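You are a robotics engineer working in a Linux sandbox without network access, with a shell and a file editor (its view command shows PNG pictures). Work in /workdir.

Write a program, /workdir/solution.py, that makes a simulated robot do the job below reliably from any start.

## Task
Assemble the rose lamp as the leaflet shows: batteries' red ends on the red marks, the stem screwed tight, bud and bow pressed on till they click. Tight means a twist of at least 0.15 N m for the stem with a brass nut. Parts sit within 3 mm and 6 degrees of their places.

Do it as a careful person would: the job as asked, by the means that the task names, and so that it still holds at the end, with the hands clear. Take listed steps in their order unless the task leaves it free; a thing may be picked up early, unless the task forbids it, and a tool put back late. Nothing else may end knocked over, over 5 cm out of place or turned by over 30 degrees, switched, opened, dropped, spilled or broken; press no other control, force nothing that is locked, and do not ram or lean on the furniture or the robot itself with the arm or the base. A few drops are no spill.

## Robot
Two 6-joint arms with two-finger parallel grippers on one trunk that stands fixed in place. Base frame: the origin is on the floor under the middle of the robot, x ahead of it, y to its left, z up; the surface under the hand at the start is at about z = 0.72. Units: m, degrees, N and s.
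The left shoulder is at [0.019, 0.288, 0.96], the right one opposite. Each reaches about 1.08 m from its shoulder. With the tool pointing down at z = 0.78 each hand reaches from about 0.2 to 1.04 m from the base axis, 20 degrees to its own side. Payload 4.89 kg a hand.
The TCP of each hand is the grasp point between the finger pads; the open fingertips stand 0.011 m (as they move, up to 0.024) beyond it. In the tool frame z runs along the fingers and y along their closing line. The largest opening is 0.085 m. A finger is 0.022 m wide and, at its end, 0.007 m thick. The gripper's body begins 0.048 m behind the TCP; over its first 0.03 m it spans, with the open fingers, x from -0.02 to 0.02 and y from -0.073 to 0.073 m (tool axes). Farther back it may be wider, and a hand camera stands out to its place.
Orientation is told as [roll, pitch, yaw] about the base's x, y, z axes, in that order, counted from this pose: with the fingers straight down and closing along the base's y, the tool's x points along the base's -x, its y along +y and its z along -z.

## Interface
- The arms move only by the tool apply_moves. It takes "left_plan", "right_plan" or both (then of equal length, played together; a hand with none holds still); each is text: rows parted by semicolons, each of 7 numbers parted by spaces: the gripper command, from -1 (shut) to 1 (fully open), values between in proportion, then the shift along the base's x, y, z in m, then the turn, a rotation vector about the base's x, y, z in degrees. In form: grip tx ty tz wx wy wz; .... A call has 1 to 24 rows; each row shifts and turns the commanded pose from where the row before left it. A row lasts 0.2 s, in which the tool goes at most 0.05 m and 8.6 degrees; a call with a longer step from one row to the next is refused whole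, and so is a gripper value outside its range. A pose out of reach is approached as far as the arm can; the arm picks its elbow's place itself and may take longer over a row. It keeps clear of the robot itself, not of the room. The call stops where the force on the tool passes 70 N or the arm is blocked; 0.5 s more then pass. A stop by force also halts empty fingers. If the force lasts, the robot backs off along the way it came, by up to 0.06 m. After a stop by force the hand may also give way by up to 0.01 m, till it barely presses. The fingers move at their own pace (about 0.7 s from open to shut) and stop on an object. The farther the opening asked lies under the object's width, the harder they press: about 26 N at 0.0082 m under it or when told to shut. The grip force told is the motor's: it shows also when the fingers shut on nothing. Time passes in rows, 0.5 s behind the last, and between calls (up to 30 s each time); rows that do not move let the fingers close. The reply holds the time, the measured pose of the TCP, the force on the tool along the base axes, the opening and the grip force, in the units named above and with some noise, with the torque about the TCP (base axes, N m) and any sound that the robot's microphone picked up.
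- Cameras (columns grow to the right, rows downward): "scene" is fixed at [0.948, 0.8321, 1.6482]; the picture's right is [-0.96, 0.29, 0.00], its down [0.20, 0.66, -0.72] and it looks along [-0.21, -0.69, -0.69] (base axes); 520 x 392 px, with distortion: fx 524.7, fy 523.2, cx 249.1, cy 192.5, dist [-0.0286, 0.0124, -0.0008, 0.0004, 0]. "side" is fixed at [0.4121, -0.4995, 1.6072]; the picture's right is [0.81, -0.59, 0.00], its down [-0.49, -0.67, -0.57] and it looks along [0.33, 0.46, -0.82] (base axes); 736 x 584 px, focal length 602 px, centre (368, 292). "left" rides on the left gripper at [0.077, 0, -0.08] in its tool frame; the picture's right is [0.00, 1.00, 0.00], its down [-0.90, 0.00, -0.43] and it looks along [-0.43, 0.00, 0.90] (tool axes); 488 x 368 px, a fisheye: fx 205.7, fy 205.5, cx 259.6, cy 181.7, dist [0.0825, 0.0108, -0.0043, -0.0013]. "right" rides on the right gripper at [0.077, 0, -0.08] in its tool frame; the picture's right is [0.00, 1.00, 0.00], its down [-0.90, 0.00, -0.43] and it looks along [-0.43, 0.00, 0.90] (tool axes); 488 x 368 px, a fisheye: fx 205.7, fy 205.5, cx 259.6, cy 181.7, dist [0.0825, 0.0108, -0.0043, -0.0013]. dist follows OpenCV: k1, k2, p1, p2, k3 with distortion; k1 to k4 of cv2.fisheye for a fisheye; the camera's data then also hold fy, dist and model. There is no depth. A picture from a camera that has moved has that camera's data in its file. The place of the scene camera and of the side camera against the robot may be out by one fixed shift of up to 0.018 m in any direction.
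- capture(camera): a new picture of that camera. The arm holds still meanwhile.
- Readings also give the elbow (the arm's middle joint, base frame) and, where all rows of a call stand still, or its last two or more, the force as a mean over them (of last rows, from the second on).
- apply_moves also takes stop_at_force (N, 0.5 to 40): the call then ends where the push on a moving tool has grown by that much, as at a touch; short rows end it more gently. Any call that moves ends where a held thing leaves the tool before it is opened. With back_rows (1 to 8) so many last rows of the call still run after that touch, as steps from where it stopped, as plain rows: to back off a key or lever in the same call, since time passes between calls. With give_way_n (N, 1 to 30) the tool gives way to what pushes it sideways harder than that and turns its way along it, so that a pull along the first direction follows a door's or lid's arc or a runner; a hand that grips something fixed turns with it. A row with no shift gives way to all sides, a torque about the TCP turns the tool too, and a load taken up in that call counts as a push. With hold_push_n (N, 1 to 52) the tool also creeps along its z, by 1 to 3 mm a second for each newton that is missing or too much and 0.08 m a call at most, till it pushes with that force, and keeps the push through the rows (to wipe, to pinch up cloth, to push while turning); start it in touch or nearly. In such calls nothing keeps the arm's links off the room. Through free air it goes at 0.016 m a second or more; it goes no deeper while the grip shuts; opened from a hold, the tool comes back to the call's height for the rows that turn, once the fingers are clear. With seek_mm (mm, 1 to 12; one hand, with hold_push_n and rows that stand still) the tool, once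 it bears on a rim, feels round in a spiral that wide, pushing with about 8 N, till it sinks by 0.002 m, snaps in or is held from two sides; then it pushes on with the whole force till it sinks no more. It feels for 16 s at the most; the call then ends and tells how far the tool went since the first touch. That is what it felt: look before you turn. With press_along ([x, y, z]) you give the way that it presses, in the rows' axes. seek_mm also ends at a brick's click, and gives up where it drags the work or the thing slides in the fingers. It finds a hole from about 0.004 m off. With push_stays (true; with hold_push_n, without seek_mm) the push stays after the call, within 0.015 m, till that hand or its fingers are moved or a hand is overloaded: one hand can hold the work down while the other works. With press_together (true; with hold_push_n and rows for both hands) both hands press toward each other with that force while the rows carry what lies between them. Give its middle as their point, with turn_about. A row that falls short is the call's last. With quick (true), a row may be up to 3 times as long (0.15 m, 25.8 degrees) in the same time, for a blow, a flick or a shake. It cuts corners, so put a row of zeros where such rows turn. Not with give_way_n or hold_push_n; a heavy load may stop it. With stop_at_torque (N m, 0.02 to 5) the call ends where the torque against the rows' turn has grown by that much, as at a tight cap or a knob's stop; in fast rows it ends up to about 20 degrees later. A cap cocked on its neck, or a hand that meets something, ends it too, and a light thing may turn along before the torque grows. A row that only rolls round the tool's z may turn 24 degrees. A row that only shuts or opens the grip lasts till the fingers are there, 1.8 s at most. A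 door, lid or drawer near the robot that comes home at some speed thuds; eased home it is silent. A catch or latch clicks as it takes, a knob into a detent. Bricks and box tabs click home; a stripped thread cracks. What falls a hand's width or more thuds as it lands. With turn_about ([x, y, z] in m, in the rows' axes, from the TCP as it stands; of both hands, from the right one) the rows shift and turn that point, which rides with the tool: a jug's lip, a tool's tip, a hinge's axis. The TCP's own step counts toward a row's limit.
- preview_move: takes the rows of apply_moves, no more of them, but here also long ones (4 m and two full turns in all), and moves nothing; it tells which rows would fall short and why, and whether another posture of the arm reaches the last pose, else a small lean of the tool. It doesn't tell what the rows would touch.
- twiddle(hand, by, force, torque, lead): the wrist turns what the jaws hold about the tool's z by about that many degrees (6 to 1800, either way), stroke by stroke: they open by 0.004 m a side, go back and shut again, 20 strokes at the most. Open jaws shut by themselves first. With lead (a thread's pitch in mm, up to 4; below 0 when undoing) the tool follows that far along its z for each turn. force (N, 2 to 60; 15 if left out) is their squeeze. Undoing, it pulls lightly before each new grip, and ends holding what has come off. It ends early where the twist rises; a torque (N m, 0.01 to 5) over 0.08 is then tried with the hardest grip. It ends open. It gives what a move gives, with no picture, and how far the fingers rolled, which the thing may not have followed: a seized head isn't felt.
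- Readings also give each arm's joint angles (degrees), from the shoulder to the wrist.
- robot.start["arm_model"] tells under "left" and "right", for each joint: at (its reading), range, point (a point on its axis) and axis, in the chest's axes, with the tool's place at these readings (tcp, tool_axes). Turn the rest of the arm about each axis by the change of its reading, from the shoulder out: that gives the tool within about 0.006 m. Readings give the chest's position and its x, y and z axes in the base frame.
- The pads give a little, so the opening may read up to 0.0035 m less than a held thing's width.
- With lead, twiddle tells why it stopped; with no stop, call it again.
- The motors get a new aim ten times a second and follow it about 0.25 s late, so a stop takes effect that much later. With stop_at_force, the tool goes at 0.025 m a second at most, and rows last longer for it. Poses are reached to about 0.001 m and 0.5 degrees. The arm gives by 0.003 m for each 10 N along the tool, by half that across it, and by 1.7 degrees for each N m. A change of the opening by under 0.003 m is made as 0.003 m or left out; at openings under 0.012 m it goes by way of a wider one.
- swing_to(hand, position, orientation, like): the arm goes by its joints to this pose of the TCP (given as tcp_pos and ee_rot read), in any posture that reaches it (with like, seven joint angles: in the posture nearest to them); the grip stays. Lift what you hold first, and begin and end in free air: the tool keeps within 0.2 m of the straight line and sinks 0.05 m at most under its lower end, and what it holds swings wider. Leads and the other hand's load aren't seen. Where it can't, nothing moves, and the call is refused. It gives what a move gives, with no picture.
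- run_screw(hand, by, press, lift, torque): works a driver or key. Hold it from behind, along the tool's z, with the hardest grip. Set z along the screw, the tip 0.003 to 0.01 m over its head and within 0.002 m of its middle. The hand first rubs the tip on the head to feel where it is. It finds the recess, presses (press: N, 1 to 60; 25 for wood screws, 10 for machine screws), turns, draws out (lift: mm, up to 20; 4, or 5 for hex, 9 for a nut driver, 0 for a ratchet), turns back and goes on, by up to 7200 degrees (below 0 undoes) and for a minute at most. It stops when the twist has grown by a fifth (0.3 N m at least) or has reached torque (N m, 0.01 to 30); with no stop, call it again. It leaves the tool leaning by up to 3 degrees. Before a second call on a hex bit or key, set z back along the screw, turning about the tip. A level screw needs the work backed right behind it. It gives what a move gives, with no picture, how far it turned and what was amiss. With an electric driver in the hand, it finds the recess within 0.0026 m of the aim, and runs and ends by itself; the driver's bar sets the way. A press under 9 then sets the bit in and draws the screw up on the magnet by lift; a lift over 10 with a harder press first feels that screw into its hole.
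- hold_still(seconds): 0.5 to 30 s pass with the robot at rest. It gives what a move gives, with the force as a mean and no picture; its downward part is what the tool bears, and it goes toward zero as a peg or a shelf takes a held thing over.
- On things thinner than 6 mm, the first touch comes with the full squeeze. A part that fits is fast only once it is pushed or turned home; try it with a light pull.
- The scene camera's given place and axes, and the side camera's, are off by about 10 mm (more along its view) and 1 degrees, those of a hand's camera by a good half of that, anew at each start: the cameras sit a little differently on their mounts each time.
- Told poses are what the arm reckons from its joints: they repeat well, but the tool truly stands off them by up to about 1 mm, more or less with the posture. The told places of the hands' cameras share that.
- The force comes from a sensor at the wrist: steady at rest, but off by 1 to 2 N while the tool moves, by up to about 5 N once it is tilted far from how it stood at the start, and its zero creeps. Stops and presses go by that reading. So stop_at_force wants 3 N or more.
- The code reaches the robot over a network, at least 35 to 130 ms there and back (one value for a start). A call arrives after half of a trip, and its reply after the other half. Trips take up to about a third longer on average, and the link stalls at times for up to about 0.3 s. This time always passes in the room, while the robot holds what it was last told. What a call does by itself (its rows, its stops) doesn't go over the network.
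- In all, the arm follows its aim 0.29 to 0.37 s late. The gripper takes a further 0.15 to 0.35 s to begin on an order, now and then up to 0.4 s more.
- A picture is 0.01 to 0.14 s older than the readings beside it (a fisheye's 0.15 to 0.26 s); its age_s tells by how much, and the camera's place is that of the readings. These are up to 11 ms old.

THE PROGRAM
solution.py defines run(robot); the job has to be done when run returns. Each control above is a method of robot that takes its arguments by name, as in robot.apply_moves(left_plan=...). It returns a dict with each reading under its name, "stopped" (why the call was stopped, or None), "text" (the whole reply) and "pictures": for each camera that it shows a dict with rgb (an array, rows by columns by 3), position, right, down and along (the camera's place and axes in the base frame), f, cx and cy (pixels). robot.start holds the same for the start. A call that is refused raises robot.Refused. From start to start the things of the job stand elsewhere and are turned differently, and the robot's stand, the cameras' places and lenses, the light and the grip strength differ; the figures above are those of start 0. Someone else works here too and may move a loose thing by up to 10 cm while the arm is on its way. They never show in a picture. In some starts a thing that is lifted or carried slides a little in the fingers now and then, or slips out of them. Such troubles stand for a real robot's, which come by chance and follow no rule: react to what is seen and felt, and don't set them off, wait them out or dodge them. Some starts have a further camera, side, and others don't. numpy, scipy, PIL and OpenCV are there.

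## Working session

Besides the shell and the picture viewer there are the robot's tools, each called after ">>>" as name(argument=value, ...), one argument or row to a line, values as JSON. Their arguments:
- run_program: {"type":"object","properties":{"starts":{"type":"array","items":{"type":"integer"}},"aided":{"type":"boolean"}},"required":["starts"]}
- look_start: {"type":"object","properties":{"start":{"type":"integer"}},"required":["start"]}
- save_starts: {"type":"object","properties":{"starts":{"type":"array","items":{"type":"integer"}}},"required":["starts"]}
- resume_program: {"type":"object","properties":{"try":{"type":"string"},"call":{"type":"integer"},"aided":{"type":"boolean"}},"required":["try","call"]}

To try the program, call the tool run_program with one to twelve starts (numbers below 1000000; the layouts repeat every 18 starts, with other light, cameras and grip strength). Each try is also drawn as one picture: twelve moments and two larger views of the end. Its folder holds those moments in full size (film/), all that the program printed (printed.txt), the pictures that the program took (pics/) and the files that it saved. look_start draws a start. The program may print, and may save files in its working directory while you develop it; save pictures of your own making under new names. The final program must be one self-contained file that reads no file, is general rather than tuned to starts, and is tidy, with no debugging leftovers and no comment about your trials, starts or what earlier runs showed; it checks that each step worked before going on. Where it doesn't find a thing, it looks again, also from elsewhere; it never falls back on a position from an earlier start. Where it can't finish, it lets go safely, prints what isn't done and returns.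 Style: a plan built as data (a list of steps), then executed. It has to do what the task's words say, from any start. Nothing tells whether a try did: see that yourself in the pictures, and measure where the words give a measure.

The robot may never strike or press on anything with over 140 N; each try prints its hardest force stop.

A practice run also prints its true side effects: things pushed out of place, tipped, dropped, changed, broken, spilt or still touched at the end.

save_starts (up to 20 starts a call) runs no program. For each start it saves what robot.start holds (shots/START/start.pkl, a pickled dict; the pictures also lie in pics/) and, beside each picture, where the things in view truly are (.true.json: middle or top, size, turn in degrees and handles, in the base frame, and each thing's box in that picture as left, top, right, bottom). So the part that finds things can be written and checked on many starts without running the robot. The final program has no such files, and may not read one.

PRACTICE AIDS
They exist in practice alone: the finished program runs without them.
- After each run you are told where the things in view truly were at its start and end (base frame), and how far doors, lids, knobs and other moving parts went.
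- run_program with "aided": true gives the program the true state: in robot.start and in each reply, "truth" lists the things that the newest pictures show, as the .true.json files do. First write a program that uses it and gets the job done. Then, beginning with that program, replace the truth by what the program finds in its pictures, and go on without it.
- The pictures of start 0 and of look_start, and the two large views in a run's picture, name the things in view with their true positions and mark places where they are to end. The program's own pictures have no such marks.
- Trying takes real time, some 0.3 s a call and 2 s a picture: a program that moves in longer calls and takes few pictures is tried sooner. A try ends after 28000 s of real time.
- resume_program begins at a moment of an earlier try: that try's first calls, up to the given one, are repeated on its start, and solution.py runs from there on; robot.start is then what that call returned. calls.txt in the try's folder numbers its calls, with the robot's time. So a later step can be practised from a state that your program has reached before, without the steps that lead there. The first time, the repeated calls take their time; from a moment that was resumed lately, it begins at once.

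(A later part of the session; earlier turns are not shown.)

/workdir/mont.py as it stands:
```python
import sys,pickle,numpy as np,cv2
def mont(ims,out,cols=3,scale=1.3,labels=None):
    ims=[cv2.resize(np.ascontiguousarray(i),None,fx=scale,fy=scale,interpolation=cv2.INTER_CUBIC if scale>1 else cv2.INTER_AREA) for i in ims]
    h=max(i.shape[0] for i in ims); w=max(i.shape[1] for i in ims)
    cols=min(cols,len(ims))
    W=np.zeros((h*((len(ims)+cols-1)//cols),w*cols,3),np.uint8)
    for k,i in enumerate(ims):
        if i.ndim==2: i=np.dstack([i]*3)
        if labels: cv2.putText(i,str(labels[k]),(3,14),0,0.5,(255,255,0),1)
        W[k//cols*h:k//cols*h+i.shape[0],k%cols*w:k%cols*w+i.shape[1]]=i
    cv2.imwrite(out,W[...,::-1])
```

```bash
cd /workdir && cat > dev/data.py <<'EOF'
import pickle,glob,sys,numpy as np
sys.path[:0]=['/workdir','/workdir/dev']
from mont import mont
np.set_printoptions(precision=3,suppress=True,linewidth=170)
def log(d):
    out=[]
    with open(d+'/log.pkl','rb') as f:
        while True:
            try: out.append(pickle.load(f))
            except Exception: return out
def shots(d):
    last={}; S=[]
    for i,(name,k,r,tag) in enumerate(log(d)):
        if name=='capture':
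            tt=r.get('truth') or []; tt=tt['things'] if isinstance(tt,dict) else tt
            S.append(dict(n=i,cam=k['camera'],pic=r['pictures'][k['camera']],read=dict(last),tag=tag,truth=tt))
        else: last.update({a:b for a,b in r.items() if a.startswith(('left_','right_'))})
    return S
EOF
python3 - <<'EOF'
import sys; sys.path[:0]=['dev']
from data import *
D=sorted(glob.glob('runs/029*')+glob.glob('runs/030*'))
S=shots(D[0]); ims=[s['pic']['rgb'] for s in S if s['tag']=='survey']
for d in D[1:9]: ims.append([s['pic']['rgb'] for s in shots(d) if s['tag']=='survey'][4])
mont(ims,'v/a.png',4,0.82)
EOF
```

```text
(no output)
```

View /workdir/v/a.png

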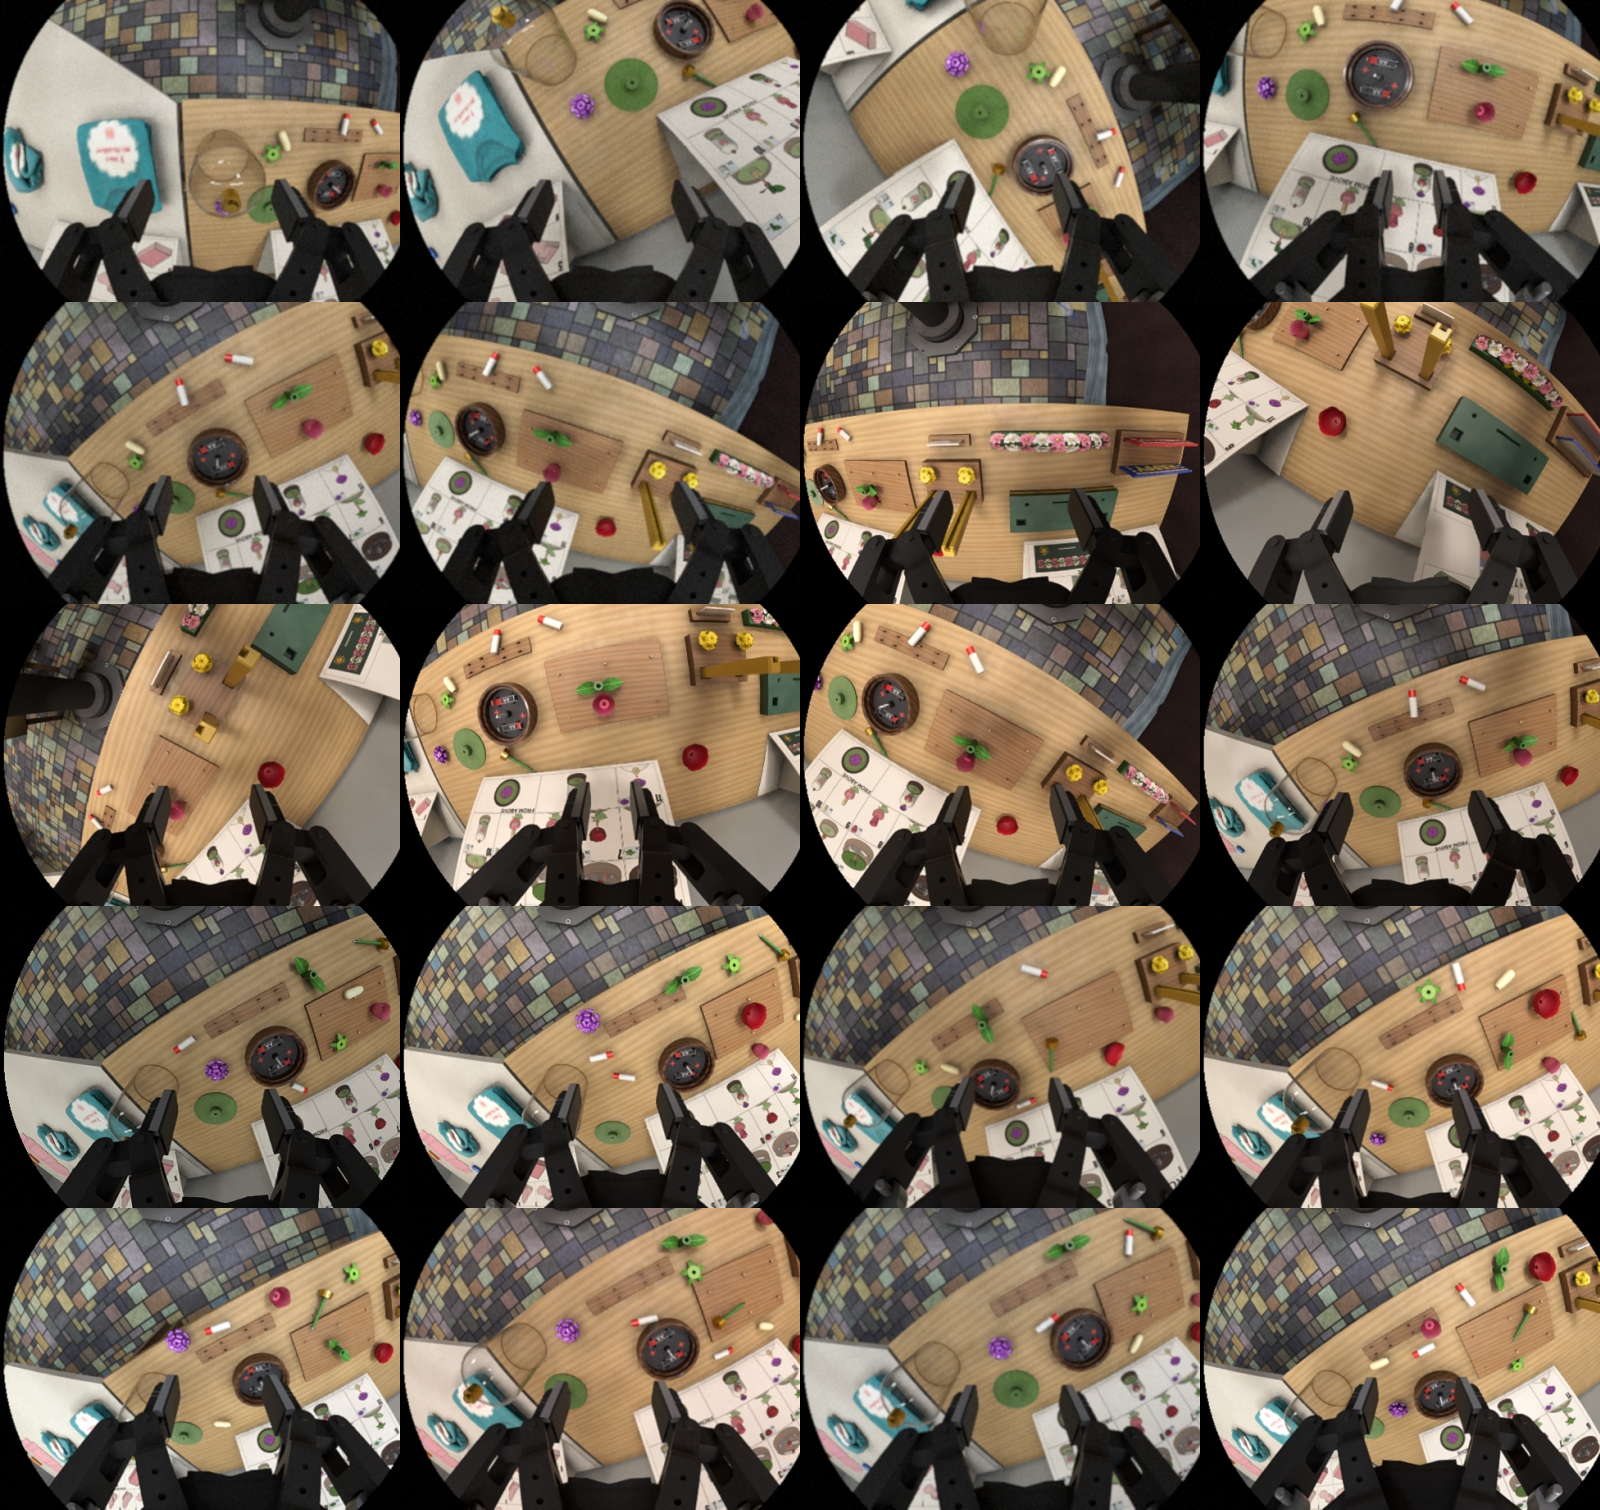

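```bash
cd /workdir && ls && ls dev src && cat src/10_geometry.py && cat dev/rec.py dev/collect.py dev/data.py
```

```text
dev
mont.py
pics
runs
sh.py
shots
solution.py
src
start0
tr.py
v
dev:
cal.py
collect.py
data.py
e1.py
e10.py
e11.py
e12.py
e13.py
e14.py
e15.py
e16.py
e17.py
e18.py
e19.py
e2.py
e20.py
e21.py
e22.py
e23.py
e24.py
e3.py
e4.py
e5.py
e6.py
e7.py
e8.py
e9.py
kin.py
lib0.py
rec.py

src:
10_geometry.py
"""Assembles the rose lamp.

Both hand cameras survey the table. Every part is then found by fitting its shape to the
pictures, stood up within reach of the right hand if need be, set on the lamp, pressed
home and gauged by touch. The order of work is the list PLAN at the end of this file.

Lengths are in metres (millimetres where a name or a comment says so), angles in degrees.
A pose is a 4 x 4 matrix; a part's own frame lies in the middle of its foot, z up.
"""
import itertools
from dataclasses import dataclass
from functools import cached_property

import cv2
import numpy as np
from scipy.optimize import least_squares
from scipy.spatial.transform import Rotation

MM = 0.001
TABLE = 0.72
UP = np.array([0.0, 0.0, 1.0])
DOWN = np.diag([-1.0, 1.0, -1.0])
FULL_OPENING = 0.085


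class Setback(Exception):
    """An attempt failed and may be made again."""


# ---------------------------------------------------------------- geometry

def unit(vectors):
    return vectors / (np.linalg.norm(vectors, axis=-1, keepdims=True) + 1e-12)


def turn(vector):
    return Rotation.from_rotvec(np.array(vector, float), degrees=True).as_matrix()


def turn_between(first, second):
    return Rotation.from_matrix(second[:3, :3] @ first[:3, :3].T).as_rotvec(degrees=True)


def frame(place=(0, 0, 0), axes=np.eye(3)):
    pose = np.eye(4)
    pose[:3, :3], pose[:3, 3] = axes, place
    return pose


def spun(angle):
    return frame(axes=turn(UP * angle))


def shifted(pose, shift):
    return frame(shift) @ pose


def moved(poses, points):
    """The points, carried along by one pose or by each of many."""
    return points @ np.swapaxes(poses[..., :3, :3], -1, -2) + poses[..., None, :3, 3]


def tilt(pose):
    return np.degrees(np.arccos(np.clip(pose[..., 2, 2], -1, 1)))


def levelled(pose):
    """The pose turned upright by the shortest way."""
    axis = unit(np.cross(pose[:3, 2], UP))
    return frame(pose[:3, 3], turn(axis * tilt(pose)) @ pose[:3, :3])


def gap(first, second):
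    return np.linalg.norm(first[:3, 3] - second[:3, 3])


def ring(radius, count):
    angles = np.linspace(0, 2 * np.pi, count, endpoint=False)
    return radius * np.c_[np.cos(angles), np.sin(angles), np.zeros(count)]


def lattice(xs, ys, zs):
    return np.stack(np.meshgrid(xs, ys, zs, indexing="ij"), -1).reshape(-1, 3).astype(float)


# ---------------------------------------------------------------- the robot's build

SHOULDER = np.array([0.06, -0.42, 0.96])
MIRROR = {"right": np.array([1.0, 1.0, 1.0]), "left": np.array([1.0, -1.0, 1.0])}
LONGEST_SPAN = 0.806


def tip_reach(opening):
    """How far the fingertips stand beyond the TCP."""
    return np.sqrt(0.0575 ** 2 - (opening / 2 - 0.0055) ** 2) - 0.033


class Posture:
    """Where an arm's wrist joints and forearm are, for many tool poses at once."""

    def __init__(self, side, poses):
        mirror = MIRROR[side]
        x, z, tcp = (poses[..., :3, i] * mirror for i in (0, 2, 3))
        wrist = tcp - 0.242 * z
        dx, dy = np.moveaxis(wrist - SHOULDER, -1, 0)[:2]
        pan = np.arctan2(dy, dx) - np.arcsin(0.134 / np.maximum(np.hypot(dx, dy), 0.135))
        across = np.stack([-np.sin(pan), np.cos(pan), 0 * pan], -1)
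        back = unit(np.cross(across, z))
        bend = wrist + 0.1 * back
        forearm = bend - 0.134 * across
        self.span = np.linalg.norm(forearm - SHOULDER, axis=-1)
        self.inward = unit((SHOULDER - forearm) * [1, 1, 0]) * mirror
        roll = np.arctan2((np.cross(back, x) * z).sum(-1), (back * x).sum(-1))
        self.roll = np.degrees(roll) * mirror[1]
        self.reachable = ((self.span > 0.25) & (self.span < LONGEST_SPAN + 0.004)
                          & (abs(self.roll) < 166) & (abs((z * across).sum(-1)) < 0.9))
        joints = [wrist, bend, (bend + forearm) / 2, forearm - 0.02 * across]
        joints += [forearm + share * (SHOULDER - forearm) for share in (0.1, 0.2, 0.3, 0.4)]
        self.joints = np.stack(joints, -2) * mirror


def within_reach(side, pose):
    """The pose, drawn toward the shoulder as far as it must be."""
    for _ in range(3):
        posture = Posture(side, pose)
        pose = shifted(pose, posture.inward * max(posture.span - LONGEST_SPAN, 0))
    return pose


def sweep(side, start, goal):
    """Poses from start to goal that keep the wrist's last joint inside its range."""
    first, last = Posture(side, np.array([start, goal])).roll
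    lean = np.cross(start[:3, 2], goal[:3, 2])
    lean = unit(lean) * np.degrees(np.arctan2(np.linalg.norm(lean), start[:3, 2] @ goal[:3, 2]))
    count = int(max(gap(start, goal) / 0.03, (abs(last - first) + np.linalg.norm(lean)) / 7)) + 1
    poses = []
    for share in np.arange(1, count) / count:
        place = start[:3, 3] + share * (goal[:3, 3] - start[:3, 3])
        pose = within_reach(side, frame(place, turn(lean * share) @ start[:3, :3]))
        poses.append(pose @ spun(first + share * (last - first) - Posture(side, pose).roll))
    return poses + [goal]


import pickle as _pickle, time as _time, traceback as _tb, sys as _sys
class _Recorder:
    def __init__(s, robot):
        s._r = robot; s.start = robot.start; s.Refused = robot.Refused
        s.f = open('log.pkl', 'wb'); s.n = 0; s.truth = {}; s.tag = ''
        s._log('start', {}, robot.start)
    def _log(s, name, k, r):
        r = dict(r)
        if name == 'start': r['pictures'] = {}
        _pickle.dump((name, k, r, s.tag), s.f); s.f.flush()
        tt = r.get('truth') or []
        tt = tt['things'] if isinstance(tt, dict) else tt
        new = {}
        for t in tt: new.setdefault(t['name'], []).append(t)
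        if name in ('start', 'capture'): s.truth.update(new)
        extra = [x[:170] for x in r['text'].split('\n') if not x.startswith(('left_', 'right_', 'chest', 'time', 'taken')) and 'joints allow' not in x and 'changed by as much' not in x and 'stops so far' not in x]
        if extra and name != 'start': print('  >>', s.n, r.get('time'), extra)
    def __getattr__(s, name):
        def call(**k):
            r = getattr(s._r, name)(**k); s.n += 1; s._log(name, k, r); return r
        return call
def run(robot):
    robot=_Recorder(robot); last=dict(robot.start); g={'left':1,'right':1}
    def pose(h): return frame(last[h+'_tcp_pos'],Rotation.from_euler('xyz',last[h+'_ee_rot'],degrees=True).as_matrix()@DOWN)
    def go(h,*goals):
        a=pose(h); rows=[]
        for goal in goals:
            for b in sweep(h,a,within_reach(h,goal)):
                d=b[:3,3]-a[:3,3]; w=turn_between(a,b); n=int(max(np.linalg.norm(d)/0.049,np.linalg.norm(w)/8.5))+1
                rows+=[[g[h],*(d/n),*(w/n)]]*n; a=b
        rows+=[[g[h],0,0,0,0,0,0]]*3
        for i in range(0,len(rows),24):
            last.update(robot.apply_moves(**{h+'_plan':';'.join(' '.join('%.5f'%x for x in r) for r in rows[i:i+24])}))
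    def P(h,x,y,z,spin=0,pitch=0):
        m=MIRROR[h][1]; return frame((x,y*m,z),turn(UP*spin*m)@turn([0,pitch,0])@DOWN)
    def park(h): go(h,shifted(pose(h),UP*(1.0-pose(h)[2,3])),P(h,0.42,-0.5,1.0))
    def cap(h,tag): robot.tag=tag; robot.capture(camera=h); robot.tag=''
    park('right'); park('left'); done=[]
    for h in ('right','left'):
        for (x,y,spin,pitch,w) in ((0.62,-0.42,0,10,0.085),(0.88,-0.38,-30,15,0.085),(0.76,-0.22,60,10,0.06),(0.82,-0.06,10,5,0.03),(0.66,-0.1,-30,0,0.06),(0.62,0.14,20,0,0.085)):
            g[h]=w/0.0425-1; go(h,P(h,x,y,0.96,spin,pitch)); cap(h,'survey')
        tall=[t['centre'] for n in robot.truth for t in robot.truth[n] if 'post' in n]
        for n in list(robot.truth):
            if not any(k in n for k in ('battery','cover','brass','sleeve','calyx','petal','bud','bow','dome','lamp base')): continue
            for t in list(robot.truth[n]):
                c=np.array(t['centre']); z=0.83 if 'dome' not in n else 0.96
                if any(np.linalg.norm(c-d)<0.005 for d in done): continue
                obst=np.array(tall+([robot.truth['clear dome'][0]['centre']] if 'dome' not in n else []))
                for spin in (0,45,-45,90,-90,135):
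                    T=P(h,0,0,0,spin+20); T[:3,3]=[*c[:2],z]
                    Ts=[T@frame((dx,dy,0)) for dx,dy in ((0,0),(-0.075,0.055),(-0.075,-0.055))]
                    Tr=[within_reach(h,x) for x in Ts]
                    if gap(Ts[0],Tr[0])>(0.0 if h=='right' else 0.05): break
                    pts=moved(np.array(Tr),np.array([[0,0,0],[0.05,0,0],[0,0.03,0],[0,-0.03,0.]])).reshape(-1,3)
                    if np.linalg.norm(pts[:,None,:2]-obst[None,:,:2],axis=-1).min()<0.115 or pts[:,0].max()>tall[0][0]+0.175: continue
                    go(h,shifted(pose(h),UP*(0.96-pose(h)[2,3])),shifted(Tr[0],UP*(0.96-z)),Tr[0]); cap(h,n)
                    for x in Tr[1:]: go(h,x); cap(h,n)
                    done.append(c); break
        park(h)
import pickle,glob,sys,numpy as np
sys.path[:0]=['/workdir','/workdir/dev']
from mont import mont
np.set_printoptions(precision=3,suppress=True,linewidth=170)
def log(d):
    out=[]
    with open(d+'/log.pkl','rb') as f:
        while True:
            try: out.append(pickle.load(f))
            except Exception: return out
def shots(d):
    last={}; S=[]
    for i,(name,k,r,tag) in enumerate(log(d)):
        if name=='capture':
            tt=r.get('truth') or []; tt=tt['things'] if isinstance(tt,dict) else tt
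            S.append(dict(n=i,cam=k['camera'],pic=r['pictures'][k['camera']],read=dict(last),tag=tag,truth=tt))
        else: last.update({a:b for a,b in r.items() if a.startswith(('left_','right_'))})
    return S
```

```bash
cd /workdir && cat dev/cal.py && cat mont.py tr.py sh.py 2>/dev/null; ls runs; ls runs/030_start20; df -h /workdir
```

```text
import numpy as np, cv2, pickle, itertools, time
from scipy.spatial.transform import Rotation as Rot
from scipy.optimize import least_squares
DOWN=np.diag([-1.,1.,-1.])
def rays(p,uv,df=0,dc=(0,0),dk=0):
    x=(uv[:,0]-p['cx']-dc[0])/(p['f']*(1+df)); y=(uv[:,1]-p['cy']-dc[1])/(p['fy']*(1+df))
    r=np.hypot(x,y)+1e-12; k=np.array(p['dist'])+[dk,0,0,0]; t=r.copy()
    for _ in range(6):
        t2=t*t; t-=(t*(1+t2*(k[0]+t2*(k[1]+t2*(k[2]+t2*k[3]))))-r)/(1+t2*(3*k[0]+t2*(5*k[1]+t2*(7*k[2]+t2*9*k[3]))))
    return np.c_[x/r*np.sin(t),y/r*np.sin(t),np.cos(t)]
def campose(p):
    R=np.c_[p['right'],p['down'],p['along']]; u,_,v=np.linalg.svd(R); return np.array(p['position']),u@v
def toolpose(s):
    h=s['cam']; return np.array(s['read'][h+'_tcp_pos']),Rot.from_euler('xyz',s['read'][h+'_ee_rot'],degrees=True).as_matrix()@DOWN
def feats(p):
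    g=cv2.cvtColor(p['rgb'],cv2.COLOR_RGB2GRAY)
    m=np.zeros(g.shape,np.uint8); cv2.circle(m,(int(p['cx']),int(p['cy'])),238,255,-1)
    dark=cv2.morphologyEx((g<32).astype(np.uint8),cv2.MORPH_OPEN,np.ones((7,7))); dark[:195]=0
    m[cv2.dilate(dark,np.ones((21,21)))>0]=0
    k,d=cv2.SIFT_create(contrastThreshold=0.02,enable_precise_upscale=True).detectAndCompute(g,m)
    ok=[i for i,x in enumerate(k) if x.size<9]
    return np.array([k[i].pt for i in ok]),d[ok]
def matches(S):
    F=[feats(s['pic']) for s in S]; M=[]
    for i,j in itertools.combinations(range(len(S)),2):
        mm=[a for a,b in cv2.BFMatcher().knnMatch(F[i][1],F[j][1],2) if a.distance<0.72*b.distance]
        if np.linalg.norm(S[i]['pic']['position']-S[j]['pic']['position'])<0.02: continue
        M+=[(i,j,*F[i][0][a.queryIdx],*F[j][0][a.trainIdx]) for a in mm]
    return np.array(M)
def solve(S,M,intr=False):
    P=np.array([campose(s['pic'])[0] for s in S]); R=np.array([campose(s['pic'])[1] for s in S]); p=S[0]['pic']
    def res(x,M):
        I,J=M[:,0].astype(int),M[:,1].astype(int)
        k=dict(df=x[6]/100,dc=x[7:9],dk=x[9]/100) if intr else {}
        Rc=R@Rot.from_rotvec(x[3:6],degrees=True).as_matrix(); Pc=P+R@x[:3]/1000
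        a=np.einsum('nij,nj->ni',Rc[I],rays(p,M[:,2:4],**k)); b=np.einsum('nij,nj->ni',Rc[J],rays(p,M[:,4:6],**k))
        t=Pc[J]-Pc[I]; na=np.cross(t,a); nb=np.cross(t,b)
        return 206*(na*b).sum(1)/np.sqrt((na**2).sum(1)+(nb**2).sum(1))
    x=np.zeros(10 if intr else 6)
    for th,fs in ((15,2),(3,0.5),(1,0.25)):
        Mi=M[abs(res(x,M))<th]; o=least_squares(res,x,args=(Mi,),loss='cauchy',f_scale=fs); x=o.x
    r=res(x,Mi); sd=np.sqrt(np.diag(np.linalg.inv(o.jac.T@o.jac)))*r.std()
    return x,sd,len(Mi),r.std()
if __name__=='__main__':
    np.set_printoptions(precision=3,suppress=True,linewidth=150)
    S=[s for s in pickle.load(open('runs/002_start13/shots.pkl','rb')) if s['cam']=='right'][:17]
    for s in S[::3]:
        P,R=campose(s['pic']); p,T=toolpose(s); print(T.T@(P-p)*1000,Rot.from_matrix(T.T@R).as_rotvec(degrees=True))
    t=time.time(); M=matches(S); print(len(M),time.time()-t)
    print(solve(S,M)); print(solve(S,M,True))
    for sub in ([0,1,2,3,4,5,6,8],[7,8,9,10],[7,8,9,10,0,2]):
        print(sub,solve(S,M[np.isin(M[:,0],sub)&np.isin(M[:,1],sub)]))
class View:
    def __init__(s,p,x=np.zeros(6)):
        P,R=campose(p); s.p=p; s.rgb=p['rgb']; s.P=P+R@x[:3]/1000; s.R=R@Rot.from_rotvec(x[3:6],degrees=True).as_matrix()
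    def rays(s,uv): return rays(s.p,np.array(uv,float).reshape(-1,2))@s.R.T
    def proj(s,X):
        c=(np.asarray(X)-s.P)@s.R; r=np.hypot(c[...,0],c[...,1])+1e-12; t=np.arctan2(r,c[...,2]); k=s.p['dist']; t2=t*t
        d=t*(1+t2*(k[0]+t2*(k[1]+t2*(k[2]+t2*k[3]))))/r
        return np.stack([s.p['cx']+s.p['f']*c[...,0]*d,s.p['cy']+s.p['fy']*c[...,1]*d],-1)
    def plane(s,c,u,v,half,res):
        a=np.arange(-half,half+res/2,res); X=np.array(c)+a[None,:,None]*np.array(u)+a[:,None,None]*np.array(v)
        m=s.proj(X).astype(np.float32); return cv2.remap(s.rgb,m[...,0],m[...,1],cv2.INTER_CUBIC)
def grid(im,half,res,step=0.01):
    im=im.copy(); o=im.copy(); n=int(half/step+1e-6)
    for k in range(-n,n+1):
        i=int(round((k*step+half)/res)); c=(0,255,255) if k else (255,0,255)
        cv2.line(o,(i,0),(i,9999),c,1); cv2.line(o,(0,i),(9999,i),c,1)
    return cv2.addWeighted(im,0.7,o,0.3,0)
import sys,pickle,numpy as np,cv2
def mont(ims,out,cols=3,scale=1.3,labels=None):
    ims=[cv2.resize(np.ascontiguousarray(i),None,fx=scale,fy=scale,interpolation=cv2.INTER_CUBIC if scale>1 else cv2.INTER_AREA) for i in ims]
    h=max(i.shape[0] for i in ims); w=max(i.shape[1] for i in ims)
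    cols=min(cols,len(ims))
    W=np.zeros((h*((len(ims)+cols-1)//cols),w*cols,3),np.uint8)
    for k,i in enumerate(ims):
        if i.ndim==2: i=np.dstack([i]*3)
        if labels: cv2.putText(i,str(labels[k]),(3,14),0,0.5,(255,255,0),1)
        W[k//cols*h:k//cols*h+i.shape[0],k%cols*w:k%cols*w+i.shape[1]]=i
    cv2.imwrite(out,W[...,::-1])
import json,glob,sys
def truth(s):
    T={}
    for f in sorted(glob.glob(f'shots/{s}/pics/*.true.json')):
        for t in json.load(open(f))['things']:
            T[(t['name'],tuple(t['centre']))]=t
    return [T[k] for k in sorted(T)]
if __name__=='__main__':
  for s in sys.argv[1:]:
    print('---',s)
    for t in truth(s):
        print('  ',t['name'][:26].ljust(26),t['centre'],t['size'],t['yaw'],t['tilt'],t['foot_top_z'],{k:v for k,v in t.items() if k not in('name','centre','size','yaw','tilt','foot_top_z','box')} or '')
from mont import *
import glob
d=sorted(glob.glob(f'runs/{sys.argv[1]}*'))[-1]
S=pickle.load(open(d+'/shots.pkl','rb'))
idx=eval(sys.argv[2]) if len(sys.argv)>2 else range(len(S))
idx=[i for i in idx if i<len(S)]
crop=eval(sys.argv[3]) if len(sys.argv)>3 else (60,330,110,410)
sc=float(sys.argv[4]) if len(sys.argv)>4 else 1.3
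ims=[S[i]['pic']['rgb'][crop[0]:crop[1],crop[2]:crop[3]] if S[i]['cam'] in('left','right') else cv2.resize(S[i]['pic']['rgb'],(crop[3]-crop[2],crop[1]-crop[0]),interpolation=cv2.INTER_AREA) for i in idx]
mont(ims,'v/a.png',int(1600/sc/(crop[3]-crop[2])),sc,[f"{i} {S[i]['tag']}" for i in idx])
002_start13
003_start2
004_start2
005_start2
006_start2
007_start2
008_start2
009_start2
010_start2
011_start2
012_start2
013_start2
014_start2
015_start2
016_start2
017_start2
018_start2
019_start2
020_start2
021_start2
022_start2
023_start2
024_start2
025_start2
026_start2
027_start2
028_start2
029_start18
029_start19
029_start21
029_start27
030_start20
030_start22
030_start23
030_start24
030_start25
030_start26
030_start30
030_start34
calls.txt
film
film.png
log.pkl
pics
printed.txt
solution.py
Filesystem      Size  Used Avail Use% Mounted on
/dev/vda        252G  2.3G   79G   3% /
```

```bash
cd /workdir && cat > /tmp/a.py <<'E'
from data import *
S=shots('runs/030_start20')
for s in S: print(s['n'],s['cam'],s['tag'],s['read'][s['cam']+'_tcp_pos'],s['read'][s['cam']+'_opening'],s['pic'].get('age_s'))
print({k:(v if k!='rgb' else v.shape) for k,v in S[0]['pic'].items()})
print(S[0]['truth'])
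L=log('runs/030_start20'); print(L[1][2].keys()); print(L[1][2]['text'])
C=[s for s in S if s['tag']!='survey']
mont([s['pic']['rgb'] for s in C[:12]],'v/a.png',3,1.05,[s['tag'] for s in C])
E
PYTHONPATH=dev python /tmp/a.py
```

```text
Traceback (most recent call last):
  File "/tmp/a.py", line 1, in <module>
    from data import *
  File "/workdir/dev/data.py", line 3, in <module>
    from mont import mont
  File "/workdir/mont.py", line 1, in <module>
    import sys,pickle,numpy as np,cv2
ModuleNotFoundError: No module named 'cv2'
```

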